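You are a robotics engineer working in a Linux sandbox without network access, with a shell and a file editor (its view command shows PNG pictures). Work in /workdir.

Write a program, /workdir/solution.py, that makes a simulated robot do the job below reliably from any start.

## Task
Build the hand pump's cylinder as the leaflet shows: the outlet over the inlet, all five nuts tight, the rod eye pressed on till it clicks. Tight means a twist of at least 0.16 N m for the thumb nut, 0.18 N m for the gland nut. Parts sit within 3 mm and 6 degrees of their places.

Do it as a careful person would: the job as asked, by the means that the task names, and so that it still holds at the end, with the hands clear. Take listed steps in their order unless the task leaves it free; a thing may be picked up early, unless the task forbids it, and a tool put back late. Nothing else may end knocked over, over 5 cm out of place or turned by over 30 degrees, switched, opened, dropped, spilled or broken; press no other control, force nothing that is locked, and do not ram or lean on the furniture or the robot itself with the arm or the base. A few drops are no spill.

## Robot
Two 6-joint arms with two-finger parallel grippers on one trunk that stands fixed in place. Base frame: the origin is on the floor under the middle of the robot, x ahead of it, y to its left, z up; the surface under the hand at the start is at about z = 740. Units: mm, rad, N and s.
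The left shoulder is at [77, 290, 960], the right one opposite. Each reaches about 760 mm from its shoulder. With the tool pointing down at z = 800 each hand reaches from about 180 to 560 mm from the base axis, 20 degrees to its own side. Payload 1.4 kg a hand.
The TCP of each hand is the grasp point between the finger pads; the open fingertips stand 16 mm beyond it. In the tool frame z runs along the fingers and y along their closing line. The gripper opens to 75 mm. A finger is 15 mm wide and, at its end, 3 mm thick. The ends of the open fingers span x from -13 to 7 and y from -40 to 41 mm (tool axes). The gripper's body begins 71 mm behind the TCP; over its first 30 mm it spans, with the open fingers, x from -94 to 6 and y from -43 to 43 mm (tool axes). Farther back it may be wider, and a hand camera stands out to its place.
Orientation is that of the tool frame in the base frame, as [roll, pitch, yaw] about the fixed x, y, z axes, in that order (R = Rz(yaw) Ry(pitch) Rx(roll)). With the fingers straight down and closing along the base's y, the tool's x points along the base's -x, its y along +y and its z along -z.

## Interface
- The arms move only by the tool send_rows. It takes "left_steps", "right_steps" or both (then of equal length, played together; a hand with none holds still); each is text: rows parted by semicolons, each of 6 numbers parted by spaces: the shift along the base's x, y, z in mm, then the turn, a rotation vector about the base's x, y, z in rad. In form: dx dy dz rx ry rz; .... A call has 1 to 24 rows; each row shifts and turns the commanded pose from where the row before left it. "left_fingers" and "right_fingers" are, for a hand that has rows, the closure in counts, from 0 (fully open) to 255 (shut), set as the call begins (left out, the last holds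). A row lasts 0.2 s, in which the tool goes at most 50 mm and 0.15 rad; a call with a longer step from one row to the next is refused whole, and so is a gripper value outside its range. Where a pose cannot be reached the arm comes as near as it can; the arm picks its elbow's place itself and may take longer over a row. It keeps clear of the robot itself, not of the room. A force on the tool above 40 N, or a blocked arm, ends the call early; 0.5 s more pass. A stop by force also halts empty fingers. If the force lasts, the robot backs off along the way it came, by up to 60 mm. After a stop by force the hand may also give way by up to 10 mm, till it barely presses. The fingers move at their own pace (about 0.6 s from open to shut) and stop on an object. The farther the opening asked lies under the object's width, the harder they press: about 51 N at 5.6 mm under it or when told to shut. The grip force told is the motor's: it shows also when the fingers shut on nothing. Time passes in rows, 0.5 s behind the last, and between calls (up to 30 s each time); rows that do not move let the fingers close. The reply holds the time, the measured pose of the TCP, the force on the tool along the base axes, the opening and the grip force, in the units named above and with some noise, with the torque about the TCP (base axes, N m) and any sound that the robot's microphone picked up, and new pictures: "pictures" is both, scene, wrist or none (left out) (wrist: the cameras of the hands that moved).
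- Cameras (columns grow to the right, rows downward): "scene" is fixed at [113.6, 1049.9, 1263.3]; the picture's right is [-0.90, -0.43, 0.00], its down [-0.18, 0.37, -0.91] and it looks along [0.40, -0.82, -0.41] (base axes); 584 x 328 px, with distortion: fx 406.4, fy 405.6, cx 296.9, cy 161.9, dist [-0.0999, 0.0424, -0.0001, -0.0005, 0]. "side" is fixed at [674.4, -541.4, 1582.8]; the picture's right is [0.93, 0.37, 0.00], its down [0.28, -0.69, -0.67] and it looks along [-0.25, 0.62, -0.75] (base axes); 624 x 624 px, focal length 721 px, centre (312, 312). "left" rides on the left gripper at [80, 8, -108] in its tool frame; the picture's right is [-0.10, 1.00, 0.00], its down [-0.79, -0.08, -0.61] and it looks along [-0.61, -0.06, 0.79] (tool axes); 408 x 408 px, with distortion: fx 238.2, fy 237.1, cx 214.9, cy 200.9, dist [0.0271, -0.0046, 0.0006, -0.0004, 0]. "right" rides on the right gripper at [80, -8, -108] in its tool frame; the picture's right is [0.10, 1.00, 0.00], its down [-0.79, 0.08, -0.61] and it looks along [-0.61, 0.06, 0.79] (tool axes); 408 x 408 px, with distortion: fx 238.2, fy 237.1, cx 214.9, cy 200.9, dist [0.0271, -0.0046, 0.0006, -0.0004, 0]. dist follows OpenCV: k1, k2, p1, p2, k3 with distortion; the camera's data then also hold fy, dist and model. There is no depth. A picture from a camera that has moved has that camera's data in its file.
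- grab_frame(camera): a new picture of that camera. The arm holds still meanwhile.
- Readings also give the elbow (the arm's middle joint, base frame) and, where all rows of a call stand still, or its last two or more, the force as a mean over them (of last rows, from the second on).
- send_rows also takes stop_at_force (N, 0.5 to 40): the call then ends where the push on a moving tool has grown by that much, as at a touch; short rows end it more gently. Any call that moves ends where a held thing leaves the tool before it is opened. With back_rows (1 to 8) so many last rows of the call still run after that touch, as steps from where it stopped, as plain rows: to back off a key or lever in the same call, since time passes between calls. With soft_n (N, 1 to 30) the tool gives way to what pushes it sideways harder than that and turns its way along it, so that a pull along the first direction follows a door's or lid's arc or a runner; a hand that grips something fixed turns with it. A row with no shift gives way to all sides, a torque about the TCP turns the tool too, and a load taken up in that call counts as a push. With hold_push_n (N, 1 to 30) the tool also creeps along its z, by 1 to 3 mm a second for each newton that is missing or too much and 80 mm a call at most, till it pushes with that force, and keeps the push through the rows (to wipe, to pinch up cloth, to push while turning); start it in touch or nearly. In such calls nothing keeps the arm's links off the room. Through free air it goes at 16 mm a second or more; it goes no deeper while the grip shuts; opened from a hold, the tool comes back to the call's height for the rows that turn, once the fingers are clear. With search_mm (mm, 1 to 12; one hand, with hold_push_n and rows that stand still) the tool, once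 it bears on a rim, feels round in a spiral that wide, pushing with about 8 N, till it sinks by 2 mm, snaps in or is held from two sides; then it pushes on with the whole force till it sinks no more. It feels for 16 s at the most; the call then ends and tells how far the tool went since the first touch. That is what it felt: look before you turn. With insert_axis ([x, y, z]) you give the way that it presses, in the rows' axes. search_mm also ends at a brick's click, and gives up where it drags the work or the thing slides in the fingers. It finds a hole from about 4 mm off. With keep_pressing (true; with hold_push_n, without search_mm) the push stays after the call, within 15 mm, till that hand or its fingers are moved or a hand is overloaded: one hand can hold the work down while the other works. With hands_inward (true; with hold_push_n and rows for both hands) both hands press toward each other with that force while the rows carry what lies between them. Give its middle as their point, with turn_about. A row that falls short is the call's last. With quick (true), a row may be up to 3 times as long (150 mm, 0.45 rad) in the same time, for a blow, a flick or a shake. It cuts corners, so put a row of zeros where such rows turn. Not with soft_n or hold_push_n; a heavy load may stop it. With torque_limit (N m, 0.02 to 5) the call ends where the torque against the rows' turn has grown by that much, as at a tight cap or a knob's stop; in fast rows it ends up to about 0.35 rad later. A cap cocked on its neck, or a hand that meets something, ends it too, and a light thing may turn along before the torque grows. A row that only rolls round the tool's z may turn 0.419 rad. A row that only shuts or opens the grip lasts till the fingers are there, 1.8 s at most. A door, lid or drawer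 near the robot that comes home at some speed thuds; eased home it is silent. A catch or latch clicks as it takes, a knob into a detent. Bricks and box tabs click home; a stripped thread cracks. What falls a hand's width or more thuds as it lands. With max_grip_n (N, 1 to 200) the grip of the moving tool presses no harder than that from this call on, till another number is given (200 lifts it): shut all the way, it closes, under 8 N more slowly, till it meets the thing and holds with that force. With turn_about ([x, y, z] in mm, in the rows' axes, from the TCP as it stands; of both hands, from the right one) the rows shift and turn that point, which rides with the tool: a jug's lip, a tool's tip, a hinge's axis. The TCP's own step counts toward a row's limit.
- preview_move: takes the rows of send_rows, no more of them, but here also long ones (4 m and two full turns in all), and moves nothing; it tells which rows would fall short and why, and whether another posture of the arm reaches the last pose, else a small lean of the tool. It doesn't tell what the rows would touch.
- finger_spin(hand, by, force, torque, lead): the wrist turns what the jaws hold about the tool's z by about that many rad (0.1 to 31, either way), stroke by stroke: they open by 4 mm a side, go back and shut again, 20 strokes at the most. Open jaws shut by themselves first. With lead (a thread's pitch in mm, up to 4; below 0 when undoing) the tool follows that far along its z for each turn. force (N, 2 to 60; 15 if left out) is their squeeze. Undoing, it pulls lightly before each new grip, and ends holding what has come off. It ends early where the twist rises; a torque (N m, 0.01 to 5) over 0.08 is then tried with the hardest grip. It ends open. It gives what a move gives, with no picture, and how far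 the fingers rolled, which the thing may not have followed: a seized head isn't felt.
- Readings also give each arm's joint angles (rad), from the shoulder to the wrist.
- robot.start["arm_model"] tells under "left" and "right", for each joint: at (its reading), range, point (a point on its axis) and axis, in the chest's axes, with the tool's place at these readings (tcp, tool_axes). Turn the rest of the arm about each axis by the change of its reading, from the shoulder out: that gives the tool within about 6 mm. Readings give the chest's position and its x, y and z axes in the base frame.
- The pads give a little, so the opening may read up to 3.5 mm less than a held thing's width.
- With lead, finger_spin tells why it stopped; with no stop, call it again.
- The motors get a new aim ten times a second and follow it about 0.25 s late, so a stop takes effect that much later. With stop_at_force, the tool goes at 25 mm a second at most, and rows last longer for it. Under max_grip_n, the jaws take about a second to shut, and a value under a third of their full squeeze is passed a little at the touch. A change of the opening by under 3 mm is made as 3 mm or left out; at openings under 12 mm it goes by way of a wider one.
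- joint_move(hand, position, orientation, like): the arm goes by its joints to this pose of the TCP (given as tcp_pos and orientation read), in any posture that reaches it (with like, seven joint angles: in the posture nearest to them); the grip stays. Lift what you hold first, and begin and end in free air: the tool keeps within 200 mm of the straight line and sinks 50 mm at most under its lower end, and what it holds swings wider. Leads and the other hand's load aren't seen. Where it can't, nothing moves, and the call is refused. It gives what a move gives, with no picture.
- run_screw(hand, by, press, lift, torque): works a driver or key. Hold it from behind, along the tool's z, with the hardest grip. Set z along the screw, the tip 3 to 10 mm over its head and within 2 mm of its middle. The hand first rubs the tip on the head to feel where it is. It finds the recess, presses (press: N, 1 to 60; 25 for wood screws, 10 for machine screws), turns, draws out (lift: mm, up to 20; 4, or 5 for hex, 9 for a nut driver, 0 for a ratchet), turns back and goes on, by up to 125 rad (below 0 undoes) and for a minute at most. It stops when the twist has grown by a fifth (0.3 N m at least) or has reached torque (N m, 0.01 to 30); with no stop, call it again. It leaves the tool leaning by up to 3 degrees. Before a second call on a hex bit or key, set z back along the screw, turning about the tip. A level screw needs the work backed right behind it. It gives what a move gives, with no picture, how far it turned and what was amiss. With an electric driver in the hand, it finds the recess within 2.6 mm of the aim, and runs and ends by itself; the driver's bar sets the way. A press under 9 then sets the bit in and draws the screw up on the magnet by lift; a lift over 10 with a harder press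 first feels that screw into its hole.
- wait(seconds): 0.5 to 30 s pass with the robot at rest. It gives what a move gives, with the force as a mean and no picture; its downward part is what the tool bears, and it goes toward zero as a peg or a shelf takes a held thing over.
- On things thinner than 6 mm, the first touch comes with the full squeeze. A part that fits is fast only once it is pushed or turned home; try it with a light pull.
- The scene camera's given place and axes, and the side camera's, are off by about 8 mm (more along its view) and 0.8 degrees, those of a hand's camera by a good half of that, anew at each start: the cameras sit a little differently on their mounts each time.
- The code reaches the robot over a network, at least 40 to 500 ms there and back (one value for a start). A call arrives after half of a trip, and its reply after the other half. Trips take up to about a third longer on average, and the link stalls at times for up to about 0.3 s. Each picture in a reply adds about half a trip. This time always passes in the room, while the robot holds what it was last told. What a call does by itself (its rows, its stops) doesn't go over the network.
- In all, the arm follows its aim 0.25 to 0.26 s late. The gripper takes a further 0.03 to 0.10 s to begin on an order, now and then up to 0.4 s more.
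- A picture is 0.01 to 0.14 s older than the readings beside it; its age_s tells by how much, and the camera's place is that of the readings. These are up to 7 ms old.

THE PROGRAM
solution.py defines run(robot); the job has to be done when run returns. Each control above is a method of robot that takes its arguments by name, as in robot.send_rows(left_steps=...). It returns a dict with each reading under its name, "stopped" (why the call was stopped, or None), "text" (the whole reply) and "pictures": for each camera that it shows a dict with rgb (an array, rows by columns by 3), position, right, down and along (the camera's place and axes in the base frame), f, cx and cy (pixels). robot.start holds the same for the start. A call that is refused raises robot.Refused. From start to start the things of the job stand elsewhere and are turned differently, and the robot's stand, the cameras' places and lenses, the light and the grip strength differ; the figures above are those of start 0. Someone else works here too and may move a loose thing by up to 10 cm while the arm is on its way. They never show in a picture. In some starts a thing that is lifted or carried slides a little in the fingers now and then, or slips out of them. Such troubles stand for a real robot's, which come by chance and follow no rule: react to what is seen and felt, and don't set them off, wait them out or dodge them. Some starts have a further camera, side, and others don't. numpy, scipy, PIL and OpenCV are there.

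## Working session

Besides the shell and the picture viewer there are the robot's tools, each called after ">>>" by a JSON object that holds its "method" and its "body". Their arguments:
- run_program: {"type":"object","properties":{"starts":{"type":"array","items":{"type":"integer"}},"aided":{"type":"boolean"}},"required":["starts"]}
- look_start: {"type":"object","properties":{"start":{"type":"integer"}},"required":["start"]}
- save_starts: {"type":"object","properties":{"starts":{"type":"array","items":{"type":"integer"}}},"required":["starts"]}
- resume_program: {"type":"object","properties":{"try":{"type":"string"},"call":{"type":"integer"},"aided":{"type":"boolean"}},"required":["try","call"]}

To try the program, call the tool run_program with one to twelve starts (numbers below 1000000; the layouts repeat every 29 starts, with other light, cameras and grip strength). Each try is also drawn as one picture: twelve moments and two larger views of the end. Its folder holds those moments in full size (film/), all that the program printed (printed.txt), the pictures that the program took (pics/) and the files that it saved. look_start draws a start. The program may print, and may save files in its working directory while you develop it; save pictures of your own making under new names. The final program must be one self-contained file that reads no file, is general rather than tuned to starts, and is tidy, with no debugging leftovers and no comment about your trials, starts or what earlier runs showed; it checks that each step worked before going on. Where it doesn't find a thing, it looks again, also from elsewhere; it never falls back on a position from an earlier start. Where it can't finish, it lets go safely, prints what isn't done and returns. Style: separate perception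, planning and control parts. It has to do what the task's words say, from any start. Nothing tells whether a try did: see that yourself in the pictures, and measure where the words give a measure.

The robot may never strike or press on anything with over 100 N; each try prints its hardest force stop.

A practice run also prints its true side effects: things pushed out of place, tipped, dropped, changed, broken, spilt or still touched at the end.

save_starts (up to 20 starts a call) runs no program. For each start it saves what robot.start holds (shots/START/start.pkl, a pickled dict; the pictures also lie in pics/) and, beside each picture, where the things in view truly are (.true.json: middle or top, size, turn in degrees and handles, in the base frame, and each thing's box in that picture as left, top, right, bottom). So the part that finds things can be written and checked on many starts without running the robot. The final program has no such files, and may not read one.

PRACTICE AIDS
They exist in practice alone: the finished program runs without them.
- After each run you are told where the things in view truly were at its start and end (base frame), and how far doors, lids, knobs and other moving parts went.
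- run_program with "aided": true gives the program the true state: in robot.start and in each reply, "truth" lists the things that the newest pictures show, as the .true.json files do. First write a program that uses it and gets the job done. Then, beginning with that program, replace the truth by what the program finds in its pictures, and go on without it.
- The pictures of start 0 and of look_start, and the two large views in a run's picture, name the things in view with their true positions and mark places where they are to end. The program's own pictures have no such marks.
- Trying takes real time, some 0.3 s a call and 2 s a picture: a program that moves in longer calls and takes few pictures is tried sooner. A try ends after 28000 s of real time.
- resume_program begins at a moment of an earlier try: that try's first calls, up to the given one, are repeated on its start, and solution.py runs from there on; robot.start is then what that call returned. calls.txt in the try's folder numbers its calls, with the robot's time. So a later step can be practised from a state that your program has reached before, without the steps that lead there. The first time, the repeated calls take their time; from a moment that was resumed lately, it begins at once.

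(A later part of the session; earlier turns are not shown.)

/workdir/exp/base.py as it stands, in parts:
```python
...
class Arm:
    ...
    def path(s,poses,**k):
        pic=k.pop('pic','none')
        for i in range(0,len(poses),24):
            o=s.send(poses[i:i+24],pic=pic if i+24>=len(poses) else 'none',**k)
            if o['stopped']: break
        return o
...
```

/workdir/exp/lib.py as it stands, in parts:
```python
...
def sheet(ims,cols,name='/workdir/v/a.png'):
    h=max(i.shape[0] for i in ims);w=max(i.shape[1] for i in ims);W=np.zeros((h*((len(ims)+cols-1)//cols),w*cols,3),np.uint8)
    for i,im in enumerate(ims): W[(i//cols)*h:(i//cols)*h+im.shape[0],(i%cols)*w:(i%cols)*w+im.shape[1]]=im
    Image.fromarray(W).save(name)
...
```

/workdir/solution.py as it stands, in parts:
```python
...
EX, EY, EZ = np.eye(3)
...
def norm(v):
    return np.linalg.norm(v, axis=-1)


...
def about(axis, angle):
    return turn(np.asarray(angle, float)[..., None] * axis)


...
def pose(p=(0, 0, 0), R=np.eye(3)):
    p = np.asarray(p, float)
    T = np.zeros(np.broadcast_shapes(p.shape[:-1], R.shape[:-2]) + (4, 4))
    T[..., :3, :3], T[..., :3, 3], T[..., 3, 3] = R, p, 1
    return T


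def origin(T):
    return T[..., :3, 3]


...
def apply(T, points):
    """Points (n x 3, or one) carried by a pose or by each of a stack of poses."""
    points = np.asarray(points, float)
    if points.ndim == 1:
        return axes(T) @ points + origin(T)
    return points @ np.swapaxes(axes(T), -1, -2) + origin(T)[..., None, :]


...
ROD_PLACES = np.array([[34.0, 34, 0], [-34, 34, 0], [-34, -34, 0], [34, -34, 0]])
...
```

>>> {"method": "run_program", "body": {"starts": [88,89,90,91,92,93,94,95,96,97]}}

```text
start 88: the program ran to its end; ended at 2825 s after 1017 calls; force stops 0; side effects: none; picture: runs/047_start88/film.png
truly, at the start (base frame, mm): valve ball middle [265.0, -294.0, 749.0], turned 142.0 degrees; barrel seal middle [460.0, -147.0, 762.0], turned -34.0 degrees; clear barrel middle [649.0, 147.0, 797.0], turned -151.0 degrees; pump piston middle [715.0, 352.0, 821.0], turned 44.0 degrees; valve disc middle [414.0, -219.0, 762.0], turned -34.0 degrees; cylinder head middle [484.0, 187.0, 757.0], turned 26.0 degrees; gland seal middle [419.0, -101.0, 762.0], turned -34.0 degrees; rubber buffer middle [310.0, 1.0, 745.0], turned -111.0 degrees; thumb nut middle [321.0, -322.0, 747.0], turned -63.0 degrees; thumb nut middle [426.0, -360.0, 747.0], turned -167.0 degrees; thumb nut middle [526.0, -268.0, 747.0], turned -68.0 degrees; thumb nut middle [259.0, -118.0, 747.0], turned 68.0 degrees; gland nut middle [463.0, -289.0, 748.0], turned 33.0 degrees; rod eye middle [237.0, -180.0, 749.0], turned -42.0 degrees; parts board middle [373.0, -173.0, 752.0], turned -124.0 degrees; cylinder foot middle [520.0, 9.0, 824.0], turned -124.0 degrees
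truly, at the end (base frame, mm): valve ball middle [356.0, 106.0, 772.0], turned 9.0 degrees; barrel seal middle [356.0, 106.0, 765.0], turned -3.0 degrees; clear barrel middle [355.0, 106.0, 825.0], turned 160.0 degrees; pump piston middle [354.0, 107.0, 865.0], turned 2.0 degrees; valve disc middle [354.0, 106.0, 802.0], turned -23.0 degrees; cylinder head middle [344.0, 99.0, 895.0], turned -147.0 degrees; gland seal middle [354.0, 106.0, 915.0], turned -17.0 degrees; rubber buffer middle [353.0, 107.0, 926.0], turned 26.0 degrees; thumb nut middle [365.0, 153.0, 903.0], turned -34.0 degrees; thumb nut middle [402.0, 96.0, 903.0], turned -88.0 degrees; thumb nut middle [308.0, 116.0, 903.0], turned 9.0 degrees; thumb nut middle [346.0, 59.0, 903.0], turned 41.0 degrees; gland nut middle [355.0, 106.0, 913.0], turned 91.0 degrees; rod eye middle [354.0, 107.0, 953.0], turned -145.0 degrees; parts board middle [373.0, -173.0, 752.0], turned -124.0 degrees; cylinder foot middle [345.0, 99.0, 824.0], turned -147.0 degrees
the lump is to be looked for where it was put.
The cylinder is built.

start 89: the program ran to its end; ended at 2431 s after 884 calls; force stops 0; side effects: none; picture: runs/047_start89/film.png
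truly, at the start (base frame, mm): valve ball middle [389.0, 28.0, 749.0], turned -73.0 degrees; barrel seal middle [576.0, 97.0, 762.0], turned 14.0 degrees; clear barrel middle [526.0, 435.0, 797.0], turned 45.0 degrees; pump piston middle [312.0, 577.0, 821.0], turned 157.0 degrees; valve disc middle [599.0, 15.0, 762.0], turned 14.0 degrees; cylinder head middle [384.0, 369.0, 757.0], turned 112.0 degrees; gland seal middle [515.0, 98.0, 762.0], turned 14.0 degrees; rubber buffer middle [372.0, 254.0, 745.0], turned 19.0 degrees; thumb nut middle [658.0, -38.0, 751.0], turned -120.0 degrees; thumb nut middle [407.0, 280.0, 747.0], turned -78.0 degrees; thumb nut middle [360.0, 169.0, 747.0], turned -33.0 degrees; thumb nut middle [436.0, 47.0, 759.0], turned -131.0 degrees; gland nut middle [433.0, 121.0, 755.0], turned -155.0 degrees; rod eye middle [625.0, -103.0, 749.0], turned -74.0 degrees; cylinder foot middle [501.0, 246.0, 824.0], turned -76.0 degrees
truly, at the end (base frame, mm): valve ball middle [379.0, 365.0, 772.0], turned -42.0 degrees; barrel seal middle [379.0, 366.0, 765.0], turned 49.0 degrees; clear barrel middle [378.0, 366.0, 825.0], turned 49.0 degrees; pump piston middle [378.0, 365.0, 865.0], turned 123.0 degrees; valve disc middle [378.0, 365.0, 802.0], turned 72.0 degrees; cylinder head middle [381.0, 353.0, 895.0], turned -77.0 degrees; gland seal middle [379.0, 365.0, 915.0], turned 51.0 degrees; rubber buffer middle [378.0, 365.0, 926.0], turned -54.0 degrees; thumb nut middle [353.0, 325.0, 903.0], turned -114.0 degrees; thumb nut middle [338.0, 391.0, 903.0], turned -39.0 degrees; thumb nut middle [419.0, 340.0, 903.0], turned -2.0 degrees; thumb nut middle [404.0, 406.0, 903.0], turned -98.0 degrees; gland nut middle [378.0, 365.0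, 913.0], turned -75.0 degrees; rod eye middle [378.0, 365.0, 953.0], turned -179.0 degrees; cylinder foot middle [382.0, 353.0, 824.0], turned -77.0 degrees
the lump is to be looked for where it was put.
The cylinder is built.

start 90: the program ran to its end; ended at 2508 s after 1037 calls; force stops 0; side effects: none; picture: runs/047_start90/film.png
truly, at the start (base frame, mm): valve ball middle [448.0, -328.0, 761.0], turned -60.0 degrees; barrel seal middle [503.0, -134.0, 762.0], turned 9.0 degrees; clear barrel middle [726.0, -42.0, 797.0], turned 16.0 degrees; pump piston middle [407.0, 288.0, 821.0], turned -148.0 degrees; valve disc middle [518.0, -217.0, 762.0], turned 9.0 degrees; cylinder head middle [370.0, 68.0, 757.0], turned -164.0 degrees; gland seal middle [442.0, -128.0, 762.0], turned 9.0 degrees; rubber buffer middle [661.0, -19.0, 745.0], turned -58.0 degrees; thumb nut middle [528.0, -371.0, 747.0], turned -139.0 degrees; thumb nut middle [394.0, -228.0, 759.0], turned 145.0 degrees; thumb nut middle [666.0, -216.0, 747.0], turned 10.0 degrees; thumb nut middle [384.0, -44.0, 747.0], turned -5.0 degrees; gland nut middle [399.0, -105.0, 760.0], turned -76.0 degrees; rod eye middle [345.0, -180.0, 749.0], turned -12.0 degrees; parts board middle [457.0, -212.0, 752.0], turned -81.0 degrees; cylinder foot middle [511.0, 4.0, 824.0], turned -89.0 degrees
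truly, at the end (base frame, mm): valve ball middle [356.0, 157.0, 772.0], turned -7.0 degrees; barrel seal middle [355.0, 158.0, 765.0], turned 101.0 degrees; clear barrel middle [355.0, 159.0, 825.0], turned 66.0 degrees; pump piston middle [355.0, 159.0, 865.0], turned -174.0 degrees; valve disc middle [355.0, 159.0, 802.0], turned 46.0 degrees; cylinder head middle [355.0, 147.0, 895.0], turned -91.0 degrees; gland seal middle [355.0, 159.0, 915.0], turned 23.0 degrees; rubber buffer middle [355.0, 159.0, 926.0], turned -43.0 degrees; thumb nut middle [321.0, 125.0, 903.0], turned -81.0 degrees; thumb nut middle [322.0, 193.0, 903.0], turned 176.0 degrees; thumb nut middle [390.0, 192.0, 903.0], turned 58.0 degrees; thumb nut middle [389.0, 124.0, 903.0], turned -2.0 degrees; gland nut middle [355.0, 159.0, 913.0], turned -61.0 degrees; rod eye middle [355.0, 159.0, 953.0], turned 179.0 degrees; cylinder foot middle [355.0, 146.0, 824.0], turned -91.0 degrees; parts board middle [456.0, -212.0, 752.0], turned -81.0 degrees
the buffer is not where it was.
the lump is to be looked for where it was put.
the eye does not go on.
the eye is not yet home.
The cylinder is built.

start 91: the program ran to its end; ended at 1901 s after 827 calls; force stops 0; side effects: none; picture: runs/047_start91/film.png
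truly, at the start (base frame, mm): valve ball middle [384.0, -120.0, 749.0], turned -14.0 degrees; barrel seal middle [536.0, 57.0, 762.0], turned 10.0 degrees; clear barrel middle [319.0, 309.0, 797.0], turned -166.0 degrees; pump piston middle [492.0, 474.0, 821.0], turned 106.0 degrees; valve disc middle [553.0, -26.0, 762.0], turned 10.0 degrees; cylinder head middle [344.0, 465.0, 757.0], turned -45.0 degrees; gland seal middle [474.0, 61.0, 762.0], turned 10.0 degrees; rubber buffer middle [553.0, 218.0, 745.0], turned 103.0 degrees; thumb nut middle [601.0, -164.0, 747.0], turned 8.0 degrees; thumb nut middle [534.0, -185.0, 747.0], turned -146.0 degrees; thumb nut middle [344.0, 30.0, 747.0], turned 71.0 degrees; thumb nut middle [393.0, 97.0, 747.0], turned -90.0 degrees; gland nut middle [624.0, 70.0, 748.0], turned 138.0 degrees; rod eye middle [483.0, 21.0, 761.0], turned -39.0 degrees; cylinder foot middle [470.0, 210.0, 824.0], turned -80.0 degrees; parts board middle [492.0, -22.0, 752.0], turned -80.0 degrees
truly, at the end (base frame, mm): valve ball middle [373.0, 239.0, 772.0], turned -138.0 degrees; barrel seal middle [374.0, 239.0, 765.0], turned -98.0 degrees; clear barrel middle [373.0, 239.0, 825.0], turned -167.0 degrees; pump piston middle [372.0, 239.0, 865.0], turned 76.0 degrees; valve disc middle [373.0, 239.0, 802.0], turned 40.0 degrees; cylinder head middle [380.0, 230.0, 895.0], turned -54.0 degrees; gland seal middle [372.0, 240.0, 915.0], turned 66.0 degrees; rubber buffer middle [372.0, 239.0, 926.0], turned 120.0 degrees; thumb nut middle [366.0, 192.0, 903.0], turned 25.0 degrees; thumb nut middle [381.0, 287.0, 903.0], turned -154.0 degrees; thumb nut middle [326.0, 247.0, 903.0], turned 89.0 degrees; thumb nut middle [421.0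, 232.0, 903.0], turned -70.0 degrees; gland nut middle [373.0, 240.0, 913.0], turned 139.0 degrees; rod eye middle [372.0, 239.0, 953.0], turned 175.0 degrees; cylinder foot middle [381.0, 229.0, 824.0], turned -54.0 degrees
The cylinder is built.

start 92: the program ran to its end; ended at 3134 s after 1167 calls; force stops 0; side effects: none; picture: runs/047_start92/film.png
truly, at the start (base frame, mm): valve ball middle [419.0, -120.0, 749.0], turned 61.0 degrees; barrel seal middle [501.0, -254.0, 762.0], turned -13.0 degrees; clear barrel middle [639.0, 60.0, 797.0], turned -27.0 degrees; pump piston middle [415.0, 93.0, 821.0], turned -85.0 degrees; valve disc middle [483.0, -337.0, 762.0], turned -13.0 degrees; cylinder head middle [589.0, 201.0, 757.0], turned -142.0 degrees; gland seal middle [446.0, -225.0, 762.0], turned -13.0 degrees; rubber buffer middle [289.0, -204.0, 745.0], turned 74.0 degrees; thumb nut middle [560.0, -199.0, 747.0], turned -45.0 degrees; thumb nut middle [563.0, -291.0, 747.0], turned 52.0 degrees; thumb nut middle [368.0, -136.0, 747.0], turned -136.0 degrees; thumb nut middle [346.0, -44.0, 747.0], turned -38.0 degrees; gland nut middle [579.0, -377.0, 748.0], turned 85.0 degrees; rod eye middle [333.0, -250.0, 755.0], turned -175.0 degrees; parts board middle [428.0, -308.0, 752.0], turned -103.0 degrees; cylinder foot middle [501.0, -87.0, 824.0], turned -103.0 degrees
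truly, at the end (base frame, mm): valve ball middle [373.0, 182.0, 772.0], turned 34.0 degrees; barrel seal middle [374.0, 182.0, 765.0], turned 78.0 degrees; clear barrel middle [373.0, 182.0, 825.0], turned -31.0 degrees; pump piston middle [373.0, 182.0, 865.0], turned -76.0 degrees; valve disc middle [373.0, 183.0, 802.0], turned 72.0 degrees; cylinder head middle [369.0, 171.0, 895.0], turned -111.0 degrees; gland seal middle [373.0, 182.0, 915.0], turned 63.0 degrees; rubber buffer middle [373.0, 182.0, 926.0], turned 117.0 degrees; thumb nut middle [417.0, 202.0, 903.0], turned 12.0 degrees; thumb nut middle [330.0, 162.0, 903.0], turned 73.0 degrees; thumb nut middle [354.0, 226.0, 903.0], turned -82.0 degrees; thumb nut middle [394.0, 139.0, 903.0], turned -54.0 degrees; gland nut middle [373.0, 183.0, 913.0], turned 53.0 degrees; rod eye middle [373.0, 182.0, 953.0], turned -78.0 degrees; parts board middle [428.0, -308.0, 752.0], turned -103.0 degrees; cylinder foot middle [369.0, 171.0, 824.0], turned -110.0 degrees
the head is not where it was.
the gland nut cannot be reached as it seemed.
the buffer does not go on.
The cylinder is built.

start 93: the program ran to its end; ended at 2489 s after 1040 calls; force stops 0; side effects: none; picture: runs/047_start93/film.png
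truly, at the start (base frame, mm): valve ball middle [373.0, 29.0, 749.0], turned -102.0 degrees; barrel seal middle [504.0, -62.0, 762.0], turned 2.0 degrees; clear barrel middle [629.0, 257.0, 797.0], turned -173.0 degrees; pump piston middle [488.0, 346.0, 821.0], turned 130.0 degrees; valve disc middle [509.0, -147.0, 762.0], turned 2.0 degrees; cylinder head middle [337.0, 305.0, 757.0], turned 124.0 degrees; gland seal middle [444.0, -49.0, 762.0], turned 2.0 degrees; rubber buffer middle [425.0, 97.0, 745.0], turned -88.0 degrees; thumb nut middle [562.0, 225.0, 747.0], turned -157.0 degrees; thumb nut middle [632.0, 68.0, 747.0], turned -33.0 degrees; thumb nut middle [418.0, 146.0, 747.0], turned -157.0 degrees; thumb nut middle [338.0, 117.0, 747.0], turned 176.0 degrees; gland nut middle [409.0, 192.0, 748.0], turned 75.0 degrees; rod eye middle [645.0, -82.0, 749.0], turned 178.0 degrees; cylinder foot middle [510.0, 119.0, 824.0], turned -83.0 degrees; parts board middle [449.0, -134.0, 752.0], turned -88.0 degrees
truly, at the end (base frame, mm): valve ball middle [344.0, 368.0, 772.0], turned -27.0 degrees; barrel seal middle [344.0, 368.0, 765.0], turned 28.0 degrees; clear barrel middle [344.0, 367.0, 825.0], turned -170.0 degrees; pump piston middle [343.0, 368.0, 865.0], turned 136.0 degrees; valve disc middle [343.0, 367.0, 802.0], turned 35.0 degrees; cylinder head middle [344.0, 355.0, 895.0], turned -88.0 degrees; gland seal middle [343.0, 368.0, 915.0], turned 54.0 degrees; rubber buffer middle [343.0, 368.0, 926.0], turned -44.0 degrees; thumb nut middle [377.0, 402.0, 903.0], turned -132.0 degrees; thumb nut middle [311.0, 332.0, 903.0], turned -12.0 degrees; thumb nut middle [309.0, 400.0, 903.0], turned 49.0 degrees; thumb nut middle [379.0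, 334.0, 903.0], turned 136.0 degrees; gland nut middle [344.0, 368.0, 913.0], turned 19.0 degrees; rod eye middle [343.0, 368.0, 953.0], turned -152.0 degrees; cylinder foot middle [345.0, 355.0, 824.0], turned -88.0 degrees; parts board middle [449.0, -133.0, 752.0], turned -88.0 degrees
the lump is to be looked for where it was put.
The cylinder is built.

start 94: the program ran to its end; ended at 2346 s after 970 calls; force stops 0; side effects: none; picture: runs/047_start94/film.png
truly, at the start (base frame, mm): valve ball middle [360.0, -228.0, 749.0], turned 23.0 degrees; barrel seal middle [553.0, -122.0, 762.0], turned 4.0 degrees; clear barrel middle [575.0, 338.0, 797.0], turned 5.0 degrees; pump piston middle [577.0, 243.0, 821.0], turned -27.0 degrees; valve disc middle [561.0, -207.0, 762.0], turned 4.0 degrees; cylinder head middle [345.0, 225.0, 757.0], turned -111.0 degrees; gland seal middle [492.0, -112.0, 762.0], turned 4.0 degrees; rubber buffer middle [420.0, -163.0, 757.0], turned 24.0 degrees; thumb nut middle [419.0, 1.0, 747.0], turned -37.0 degrees; thumb nut middle [676.0, -147.0, 747.0], turned 52.0 degrees; thumb nut middle [380.0, -100.0, 747.0], turned -177.0 degrees; thumb nut middle [631.0, -334.0, 747.0], turned 11.0 degrees; gland nut middle [517.0, -61.0, 748.0], turned -9.0 degrees; rod eye middle [370.0, -149.0, 749.0], turned 0.0 degrees; parts board middle [500.0, -197.0, 752.0], turned -86.0 degrees; cylinder foot middle [502.0, 37.0, 824.0], turned -86.0 degrees
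truly, at the end (base frame, mm): valve ball middle [356.0, 158.0, 772.0], turned 162.0 degrees; barrel seal middle [356.0, 158.0, 765.0], turned 94.0 degrees; clear barrel middle [355.0, 159.0, 825.0], turned 6.0 degrees; pump piston middle [354.0, 159.0, 865.0], turned -45.0 degrees; valve disc middle [354.0, 159.0, 802.0], turned 60.0 degrees; cylinder head middle [355.0, 146.0, 895.0], turned -87.0 degrees; gland seal middle [354.0, 158.0, 915.0], turned 7.0 degrees; rubber buffer middle [354.0, 159.0, 926.0], turned 48.0 degrees; thumb nut middle [391.0, 126.0, 903.0], turned -74.0 degrees; thumb nut middle [388.0, 194.0, 903.0], turned 93.0 degrees; thumb nut middle [320.0, 190.0, 903.0], turned 173.0 degrees; thumb nut middle [323.0, 123.0, 903.0], turned 64.0 degrees; gland nut middle [355.0, 159.0, 913.0], turned -47.0 degrees; rod eye middle [354.0, 159.0, 953.0], turned -21.0 degrees; cylinder foot middle [356.0, 146.0, 824.0], turned -87.0 degrees; parts board middle [500.0, -196.0, 752.0], turned -86.0 degrees
the head slipped out of the fingers.
the head is not where it was.
the gland nut slipped out of the fingers.
the left arm was stopped on its way: stopped in row 22 (left hand): the held thing left the tool; the commanded pose is now the measured one.
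the eye slipped out of the fingers.
The cylinder is built.

start 95: the program ran to its end; ended at 2141 s after 858 calls; force stops 0; side effects: none; picture: runs/047_start95/film.png
truly, at the start (base frame, mm): valve ball middle [338.0, 38.0, 749.0], turned 146.0 degrees; barrel seal middle [515.0, -46.0, 762.0], turned -2.0 degrees; clear barrel middle [423.0, 320.0, 797.0], turned 148.0 degrees; pump piston middle [267.0, 297.0, 821.0], turned -71.0 degrees; valve disc middle [514.0, -131.0, 762.0], turned -2.0 degrees; cylinder head middle [350.0, 436.0, 757.0], turned 160.0 degrees; gland seal middle [455.0, -29.0, 762.0], turned -2.0 degrees; rubber buffer middle [713.0, -111.0, 745.0], turned 78.0 degrees; thumb nut middle [428.0, 17.0, 747.0], turned -21.0 degrees; thumb nut middle [602.0, 35.0, 747.0], turned -10.0 degrees; thumb nut middle [334.0, 120.0, 747.0], turned 74.0 degrees; thumb nut middle [534.0, 17.0, 747.0], turned 137.0 degrees; gland nut middle [321.0, 178.0, 748.0], turned -31.0 degrees; rod eye middle [379.0, 1.0, 761.0], turned -21.0 degrees; cylinder foot middle [474.0, 157.0, 824.0], turned -76.0 degrees; parts board middle [454.0, -114.0, 752.0], turned -92.0 degrees
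truly, at the end (base frame, mm): valve ball middle [380.0, 211.0, 772.0], turned 165.0 degrees; barrel seal middle [380.0, 211.0, 765.0], turned 50.0 degrees; clear barrel middle [379.0, 211.0, 825.0], turned 144.0 degrees; pump piston middle [380.0, 211.0, 865.0], turned -59.0 degrees; valve disc middle [380.0, 210.0, 802.0], turned 56.0 degrees; cylinder head middle [383.0, 198.0, 895.0], turned -73.0 degrees; gland seal middle [380.0, 211.0, 915.0], turned -10.0 degrees; rubber buffer middle [379.0, 210.0, 926.0], turned 119.0 degrees; thumb nut middle [337.0, 233.0, 903.0], turned 55.0 degrees; thumb nut middle [357.0, 168.0, 903.0], turned -9.0 degrees; thumb nut middle [422.0, 188.0, 903.0], turned -61.0 degrees; thumb nut middle [402.0, 253.0, 903.0], turned -176.0 degrees; gland nut middle [380.0, 210.0, 913.0], turned 14.0 degrees; rod eye middle [380.0, 211.0, 953.0], turned -106.0 degrees; cylinder foot middle [383.0, 199.0, 824.0], turned -73.0 degrees; parts board middle [455.0, -113.0, 752.0], turned -92.0 degrees
The cylinder is built.

start 96: the program ran to its end; ended at 2146 s after 949 calls; force stops 0; side effects: none; picture: runs/047_start96/film.png
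truly, at the start (base frame, mm): valve ball middle [617.0, 97.0, 749.0], turned -1.0 degrees; barrel seal middle [504.0, 69.0, 762.0], turned 15.0 degrees; clear barrel middle [422.0, 414.0, 797.0], turned -37.0 degrees; pump piston middle [527.0, 463.0, 821.0], turned -40.0 degrees; valve disc middle [528.0, -13.0, 762.0], turned 15.0 degrees; cylinder head middle [284.0, 406.0, 757.0], turned -89.0 degrees; gland seal middle [442.0, 68.0, 762.0], turned 15.0 degrees; rubber buffer middle [456.0, 152.0, 745.0], turned -75.0 degrees; thumb nut middle [281.0, 300.0, 747.0], turned -142.0 degrees; thumb nut middle [383.0, 156.0, 747.0], turned -36.0 degrees; thumb nut middle [668.0, -3.0, 747.0], turned 64.0 degrees; thumb nut middle [622.0, -132.0, 747.0], turned 30.0 degrees; gland nut middle [397.0, 327.0, 748.0], turned -35.0 degrees; rod eye middle [564.0, 194.0, 749.0], turned -81.0 degrees; cylinder foot middle [469.0, 246.0, 824.0], turned -76.0 degrees; pump leaflet middle [725.0, 460.0, 873.0], turned -78.0 degrees
truly, at the end (base frame, mm): valve ball middle [392.0, 268.0, 772.0], turned -75.0 degrees; barrel seal middle [391.0, 268.0, 765.0], turned 41.0 degrees; clear barrel middle [391.0, 269.0, 825.0], turned -42.0 degrees; pump piston middle [390.0, 270.0, 865.0], turned -65.0 degrees; valve disc middle [391.0, 270.0, 802.0], turned 56.0 degrees; cylinder head middle [394.0, 257.0, 895.0], turned -74.0 degrees; gland seal middle [389.0, 270.0, 915.0], turned 50.0 degrees; rubber buffer middle [390.0, 269.0, 926.0], turned -62.0 degrees; thumb nut middle [433.0, 246.0, 903.0], turned 93.0 degrees; thumb nut middle [349.0, 292.0, 903.0], turned 18.0 degrees; thumb nut middle [415.0, 311.0, 903.0], turned 89.0 degrees; thumb nut middle [368.0, 227.0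, 903.0], turned -20.0 degrees; gland nut middle [390.0, 269.0, 913.0], turned -31.0 degrees; rod eye middle [390.0, 270.0, 953.0], turned -150.0 degrees; cylinder foot middle [395.0, 257.0, 824.0], turned -74.0 degrees
the thumb nut slipped out of the fingers.
The cylinder is built.

start 97: the program ran to its end; ended at 2340 s after 980 calls; force stops 0; side effects: none; picture: runs/047_start97/film.png
truly, at the start (base frame, mm): valve ball middle [547.0, -299.0, 749.0], turned -67.0 degrees; barrel seal middle [480.0, -292.0, 762.0], turned -10.0 degrees; clear barrel middle [575.0, 63.0, 797.0], turned 24.0 degrees; pump piston middle [549.0, 181.0, 821.0], turned 107.0 degrees; valve disc middle [466.0, -376.0, 762.0], turned -10.0 degrees; cylinder head middle [312.0, -57.0, 757.0], turned 148.0 degrees; gland seal middle [423.0, -266.0, 762.0], turned -10.0 degrees; rubber buffer middle [324.0, -162.0, 745.0], turned -14.0 degrees; thumb nut middle [421.0, 24.0, 747.0], turned 90.0 degrees; thumb nut middle [549.0, -48.0, 747.0], turned 179.0 degrees; thumb nut middle [281.0, -441.0, 747.0], turned 18.0 degrees; thumb nut middle [276.0, -339.0, 747.0], turned 146.0 degrees; gland nut middle [609.0, -195.0, 748.0], turned 140.0 degrees; rod eye middle [526.0, -433.0, 749.0], turned -9.0 degrees; parts board middle [410.0, -350.0, 752.0], turned -100.0 degrees; cylinder foot middle [472.0, -125.0, 824.0], turned -100.0 degrees
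truly, at the end (base frame, mm): valve ball middle [356.0, 149.0, 772.0], turned -17.0 degrees; barrel seal middle [356.0, 148.0, 765.0], turned 96.0 degrees; clear barrel middle [355.0, 149.0, 825.0], turned 31.0 degrees; pump piston middle [355.0, 149.0, 865.0], turned 84.0 degrees; valve disc middle [354.0, 149.0, 802.0], turned 47.0 degrees; cylinder head middle [352.0, 137.0, 895.0], turned -104.0 degrees; gland seal middle [354.0, 149.0, 915.0], turned 50.0 degrees; rubber buffer middle [355.0, 150.0, 926.0], turned 27.0 degrees; thumb nut middle [381.0, 107.0, 903.0], turned 89.0 degrees; thumb nut middle [331.0, 189.0, 903.0], turned -179.0 degrees; thumb nut middle [315.0, 123.0, 903.0], turned 46.0 degrees; thumb nut middle [397.0, 173.0, 903.0], turned -140.0 degrees; gland nut middle [355.0, 149.0, 913.0], turned -176.0 degrees; rod eye middle [355.0, 149.0, 953.0], turned 153.0 degrees; parts board middle [410.0, -350.0, 752.0], turned -100.0 degrees; cylinder foot middle [353.0, 136.0, 824.0], turned -104.0 degrees
the piston cannot be placed as it is held.
The cylinder is built.
```

```bash
cd /workdir; cmp solution.py old/solution_047.py && cmp solution.py runs/047_start88/solution.py && echo same; ls runs/047_start88; ls runs/047_start88/film; grep -n "torque_limit" runs/047_start88/calls.txt | tail -3 | cut -c1-400; tail -5 runs/047_start88/calls.txt | cut -c1-300
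```

```text
same
calls.txt
film
film.png
pics
printed.txt
solution.py
00_0s.png
01_49s.png
02_136s.png
03_274s.png
04_432s.png
05_669s.png
06_979s.png
07_1214s.png
08_1497s.png
09_1941s.png
10_2385s.png
11_2825s.png
1013 2813.1 s send_rows
1014 2814.3 s send_rows
1015 2816.8 s send_rows
1016 2823.1 s send_rows
1017 2824.8 s send_rows
```

View /workdir/runs/047_start94/film.png

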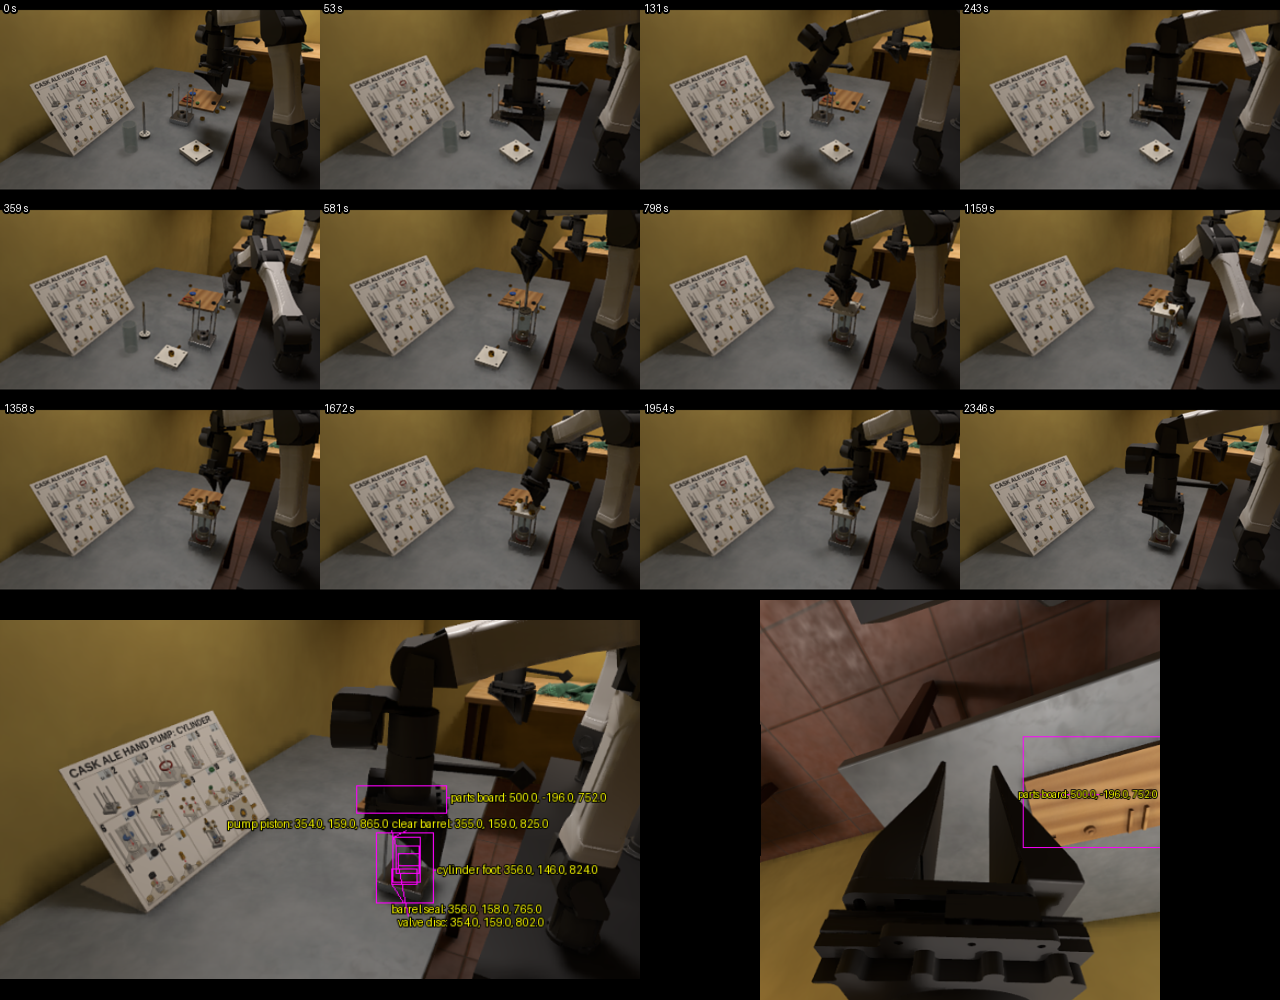

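```bash
cd /workdir/exp; export OMP_NUM_THREADS=1; cat > q52.py <<'E'
from lib import *
ims=[]
for s in range(88,98):
    P=sorted(glob.glob(f'../runs/047_start{s}/pics/*_left.png'),key=lambda p:int(os.path.basename(p).split('_')[0]))
    im=(255*(np.array(Image.open(P[-1]).convert('RGB'))/255.)**.7).astype(np.uint8)[:300,54:374].copy()
    cv2.putText(im,str(s),(3,14),0,.5,(255,255,0));ims.append(im)
sheet(ims,5,'/workdir/v/end047.png')
# true end places as reported: foot (x, y, yaw), head, the nine parts on the axis, the four thumb nuts
D={88:((345,99,-147),(344,99,-147),[356,106,356,106,355,106,354,107,354,106,354,106,353,107,355,106,354,107],[365,153,402,96,308,116,346,59]),
89:((382,353,-77),(381,353,-77),[379,365,379,366,378,366,378,365,378,365,379,365,378,365,378,365,378,365],[353,325,338,391,419,340,404,406]),
90:((355,146,-91),(355,147,-91),[356,157,355,158,355,159,355,159,355,159,355,159,355,159,355,159,355,159],[321,125,322,193,390,192,389,124]),
91:((381,229,-54),(380,230,-54),[373,239,374,239,373,239,372,239,373,239,372,240,372,239,373,240,372,239],[366,192,381,287,326,247,421,232]),
92:((369,171,-110),(369,171,-111),[373,182,374,182,373,182,373,182,373,183,373,182,373,182,373,183,373,182],[417,202,330,162,354,226,394,139]),
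93:((345,355,-88),(344,355,-88),[344,368,344,368,344,367,343,368,343,367,343,368,343,368,344,368,343,368],[377,402,311,332,309,400,379,334]),
94:((356,146,-87),(355,146,-87),[356,158,356,158,355,159,354,159,354,159,354,158,354,159,355,159,354,159],[391,126,388,194,320,190,323,123]),
95:((383,199,-73),(383,198,-73),[380,211,380,211,379,211,380,211,380,210,380,211,379,210,380,210,380,211],[337,233,357,168,422,188,402,253]),
96:((395,257,-74),(394,257,-74),[392,268,391,268,391,269,390,270,391,270,389,270,390,269,390,269,390,270],[433,246,349,292,415,311,368,227]),
97:((353,136,-104),(352,137,-104),[356,149,356,148,355,149,355,149,354,149,354,149,355,150,355,149,355,149],[381,107,331,189,315,123,397,173])}
for s,(f,h,ax,nu) in D.items():
    F,H=[pose([a[0],a[1],0],about(EZ,np.radians(a[2])))@pose([-12.5,0,0]) for a in (f,h)]
    rods=apply(F,ROD_PLACES)[:,:2]
    print(s,'head',norm(origin(F)-origin(H)).round(1),'axis',norm(np.reshape(ax,(-1,2))-origin(F)[:2]).max().round(1),'nuts',norm(np.reshape(nu,(-1,1,2))-rods).min(1).max().round(1))
E
python q52.py; cd ..; grep -n -i "open(\|pickle\|imwrite\|\.save\|truth\|DBG\|log(\|dbg\|trial\|earlier run\|start [0-9]" solution.py; sed -n 1,30p solution.py; grep -n "#" solution.py | grep -v "=====" | cut -c1-170 | sed 's/.*#/#/' | tr '\n' ' ' | cut -c1-6000
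```

```text
88 head 1.0 axis 2.8 nuts 0.6
89 head 1.0 axis 1.4 nuts 1.0
90 head 1.0 axis 1.7 nuts 0.4
91 head 1.4 axis 1.9 nuts 0.4
92 head 0.2 axis 1.0 nuts 1.1
93 head 1.0 axis 1.6 nuts 1.0
94 head 1.0 axis 1.4 nuts 0.8
95 head 1.0 axis 1.2 nuts 0.5
96 head 1.0 axis 2.7 nuts 0.7
97 head 1.4 axis 2.2 nuts 0.4
588:        grey = np.log(self.smooth.mean(2) + 25)
1032:    return -np.diff(np.log(rgb + 6.0), axis=-1)
1113:        return np.r_[np.median(tint(inside), 0), np.log(brightness)]
1260:        step = np.stack([ndimage.gaussian_filter(np.log(level + 0.1), 2.0, order) for order in ((1, 0), (0, 1))], -1)
"""Builds the hand pump's cylinder from its loose parts.

Sections: geometry and kinematics; models of the parts and the hand; perception
(one filter for the arms' errors and the parts' poses, and the search for parts);
planning (clearance, paths, grasps); control (soft-joint motion); the task's steps.
Units are mm, rad, N and s, and poses are 4 x 4 matrices in the base frame.
"""
import contextlib
import itertools
from collections import namedtuple
from functools import lru_cache

import cv2
import numpy as np
from scipy import ndimage
from scipy.optimize import least_squares
from scipy.sparse.csgraph import shortest_path
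from scipy.spatial import ConvexHull, KDTree
from scipy.spatial.transform import Rotation

# ======================================================================================
# Geometry and kinematics
# ======================================================================================

EX, EY, EZ = np.eye(3)
TABLE, CELL = 740.0, 2.0
GRID = np.stack(np.meshgrid(np.arange(130, 900, CELL), np.arange(-600, 760, CELL), TABLE, indexing="ij"), -1)[:, :, 0]
SIDE, OTHER = {"left": 1, "right": -1}, {"left": "right", "right": "left"}
JOINT_LOW = np.array([-2.583, -1.536, 0.035, -1.536, 0.035, -2.059]) + 0.105
JOINT_HIGH = np.array([3.019, 2.059, 3.054, 1.536, 3.107, 2.059]) - 0.105
# Geometry and kinematics # Models of the parts and of the hand # Each part's frame lies in the middle of its underside, with z up as it is built in. # The pipes of the foot and of the head point along x. # stands in for a small part that is taken anyhow # alike at both ends # it takes a firm push to learn whether these are in line # what a part takes down, how far # not round; let go above their places # The angles between a part's axis and the vertical at which it rests on a flat top. # The least and the most of a part's two tints and of its brightness against its surroundings. # The heights of a part's underside over the foot's: where it is clear above the pump, where it meets an # opening or a rod's end, where it is let go and where it then rests. Then the hardest push that it gets, # and the price of holding it at a slant. # How the barrel's seal may come to lie: level round the boss, askew round it, or hanging on its top. # A finger's section at each level z of the tool frame: x of its back and front, and its thickness. # The line of a finger that its own camera sees against the background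; y counts from the pad. # where the fingers bear on a part # Perception: pictures, outlines laid on their edges, and the filter # slack: each joint's side of its backlash # as the elbow straightens: the share of the base's error that is lost, and a shift outward # these hold only near the present posture # the name of the grip by which it is taken # it is held, but runs in another part # how sure its finding was; in how many views in a row it was not there # solids in the base frame that must not be touched # each cell's distance from the table's edge # the places of the seals' rests on the board # points on which no part is to be put # it is held by its wall, and swings # Perception: the search for the parts # Planning: clearance, paths, viewpoints, grasps and the moves of parts # the hand that builds; the other one hands parts on by way of the table # How a part is taken: the point between the pads (y > 0: by its wall), its width there, # how far the fingertips go past that point, and the squeeze. The foot is taken by a rod. # a lying piston can also be taken near its body # kept from the limits, for the commands that lead the joints # A pose for a part, reached from so far above. Slant prices the fingers' angle to the part's axis; # by the angle rock the part may be tipped as it is let go. # each by slant and azimuth # the part's pose: start as it lies, hold in the tool # where the point lies in the tool frame # where the foot is still to go # tool poses at which a part was not got # to pass the part # Control: moving a soft arm whose joints stick # N m per rad between command and reading # just enough to free each unloaded joint # the hands whose commanded pose the robot has changed; both arms share it # the robot keeps 0.1 mm and 0.01 degree of each step # a stop also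 halts the fingers # Control: looking round, taking and putting down # The tour of looks over the table, for the left arm: heading, reach, height, pitch, roll and lean. # heights of the tool that clear parts not yet found # the surplus of score that leaves no doubt about a part # a seal's empty peg looks much like a nut # the pads square and centre it # from the last it falls back, but may then be taken better # Control: fitting a part and turning a nut # in the foot's frame # it stands on the seal # the next part can take it that far # The task # N m # over the head's underside # it may not be lying as was thought 
```

View /workdir/v/end047.png

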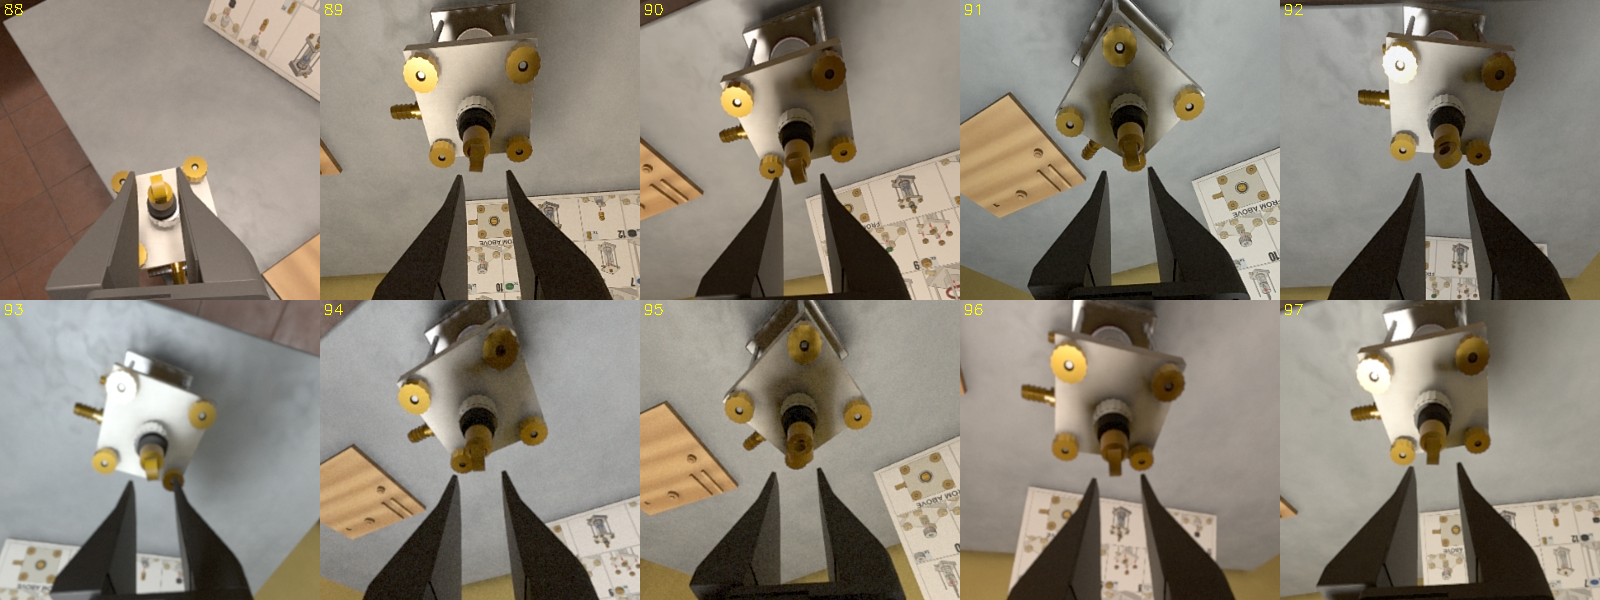

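```bash
cd /workdir; diff <(sed -n '/^class Spanner/,/^class Builder/p' old/src_044/h_task.py) <(sed -n '/^class Spanner/,/^class Builder/p' src/h_task.py); for d in runs/044_start*; do echo $d $(ls $d | grep ck_ | sed 's/ck_//;s/.pkl//' | sort -n | tail -4 | tr '\n' ' ') $(grep -o "END" $d/printed.txt); done; f=$(grep -l END runs/044_start*/printed.txt | head -1); d=$(dirname $f); echo $d; awk '/===== 14/,/===== 15/' $d/log.txt | grep stroke | tail -14 | cut -c1-140;  awk '/===== 18/,/===== 19/' $d/log.txt | grep stroke | tail -7 | cut -c1-140; grep -h "heard" runs/044_start*/log.txt | sed 's/.*heard/heard/' | sort | uniq -c
```

```text
runs/044_start50 847 874 923 987
runs/044_start52 845 866 912 1013
runs/044_start53 973 1029 1066 1098 END
runs/044_start54 960 1007 1046 1098 END
runs/044_start57 545 592 630 792
runs/044_start58 62
runs/044_start59 847 897 921 1003 END
runs/044_start60 869 903 973 1060 END
runs/044_start64 811 867 886 943 END
runs/044_start65 782 831 852 899 END
runs/044_start66 926 982 1019 1066 END
runs/044_start68 960 1006 1024 1069 END
runs/044_start53
 777     stroke 159.83 2.29 [0.03, -0.01, 0.06] [-2.2, 0.2, 7.0] 21.8  [-0.43 -0.08 -0.  ] [-0.14  0.05]
 782     stroke 160.54 2.25 [-0.02, -0.12, -0.14] [-0.2, 1.1, 3.3] 21.8 d pose is now the measured one [-0.95 -1.02 -0.02] [-0.14  0.05]
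 791     stroke 158.89 2.29 [0.03, -0.02, 0.07] [-2.7, 0.0, 7.5] 21.8  [0.1  0.11 0.02] [-0.18  0.15]
 795     stroke 158.7 2.29 [0.02, -0.05, 0.07] [-2.9, -0.8, 6.5] 21.8  [ 0.13 -0.02  0.  ] [-0.19  0.21]
 804     stroke 158.23 2.29 [0.06, -0.06, 0.05] [-2.4, 0.9, 8.0] 21.4  [-0.18  0.35  0.01] [-0.18  0.2 ]
 808     stroke 157.97 2.28 [0.03, -0.05, 0.19] [-2.5, 0.2, 6.0] 21.8  [-0.2   0.39  0.  ] [-0.14  0.22]
 818     stroke 157.68 2.27 [0.14, -0.08, 0.01] [-0.5, -0.3, -1.3] 21.8 d pose is now the measured one [-1.36 -0.98  0.02] [-0.03  0.21]
 828     stroke 158.35 0.22 [0.14, 0.13, -0.15] [-1.3, -1.4, -1.9] 21.8 d pose is now the measured one [0.34 0.76 0.01] [0.04 0.13]
 837     stroke 158.19 2.29 [0.05, 0.0, 0.07] [-3.2, -0.3, 6.8] 21.8  [-0.15  0.05  0.01] [0.   0.16]
 842     stroke 158.11 2.13 [0.08, -0.06, -0.21] [0.5, 0.6, 1.0] 21.4 d pose is now the measured one [ 0.22 -0.11  0.  ] [0.05 0.15]
 852     stroke 157.48 0.36 [0.09, 0.07, -0.21] [-1.2, 1.1, 0.5] 21.4 d pose is now the measured one [0.45 0.46 0.  ] [0.01 0.16]
 862     stroke 157.58 0.2 [-0.1, -0.1, -0.16] [2.3, 0.6, 3.5] 21.8 d pose is now the measured one [ 3.22 -0.33  0.01] [0.05 0.16]
 872     stroke 159.09 0.21 [0.11, 0.15, -0.19] [-1.2, -0.1, -1.4] 21.8 d pose is now the measured one [0.   0.19 0.03] [0.03 0.24]
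 882     stroke 157.82 0.16 [0.01, -0.04, -0.21] [-0.7, 0.4, 1.1] 21.4 d pose is now the measured one [0.12 0.13 0.  ] [-0.07  0.4 ]
 986     stroke 166.16 2.29 [-0.01, 0.01, 0.07] [3.4, -1.3, 6.1] 28.5  [0.29 0.02 0.02] [-0.08  0.14]
 990     stroke 165.61 2.29 [-0.12, -0.08, 0.08] [2.4, -1.0, 6.8] 28.8  [ 0.11 -0.04  0.  ] [-0.11  0.1 ]
1002     stroke 165.13 2.29 [-0.01, -0.12, 0.08] [2.6, 0.4, 5.2] 28.8  [ 0.31 -0.16  0.01] [-0.11 -0.03]
1007     stroke 164.81 1.46 [0.0, 0.01, -0.19] [2.1, 0.9, 2.0] 28.5 d pose is now the measured one [0.33 0.25 0.01] [-0.1  -0.06]
1017     stroke 164.59 0.05 [-0.13, -0.17, -0.2] [1.8, 0.6, 2.2] 29.1 d pose is now the measured one [ 0.    0.38 -0.  ] [-0.07 -0.1 ]
1027     stroke 164.39 0.06 [-0.11, -0.2, -0.22] [1.3, 1.4, 0.8] 29.1 d pose is now the measured one [0.02 0.07 0.  ] [-0.07 -0.15]
      8 heard: snap
      7 heard: thud
      1 heard: thud | stopped in row 8 (left hand): the held thing left the tool; the commanded pose is now the measured one
      2 heard: thud, thud
```

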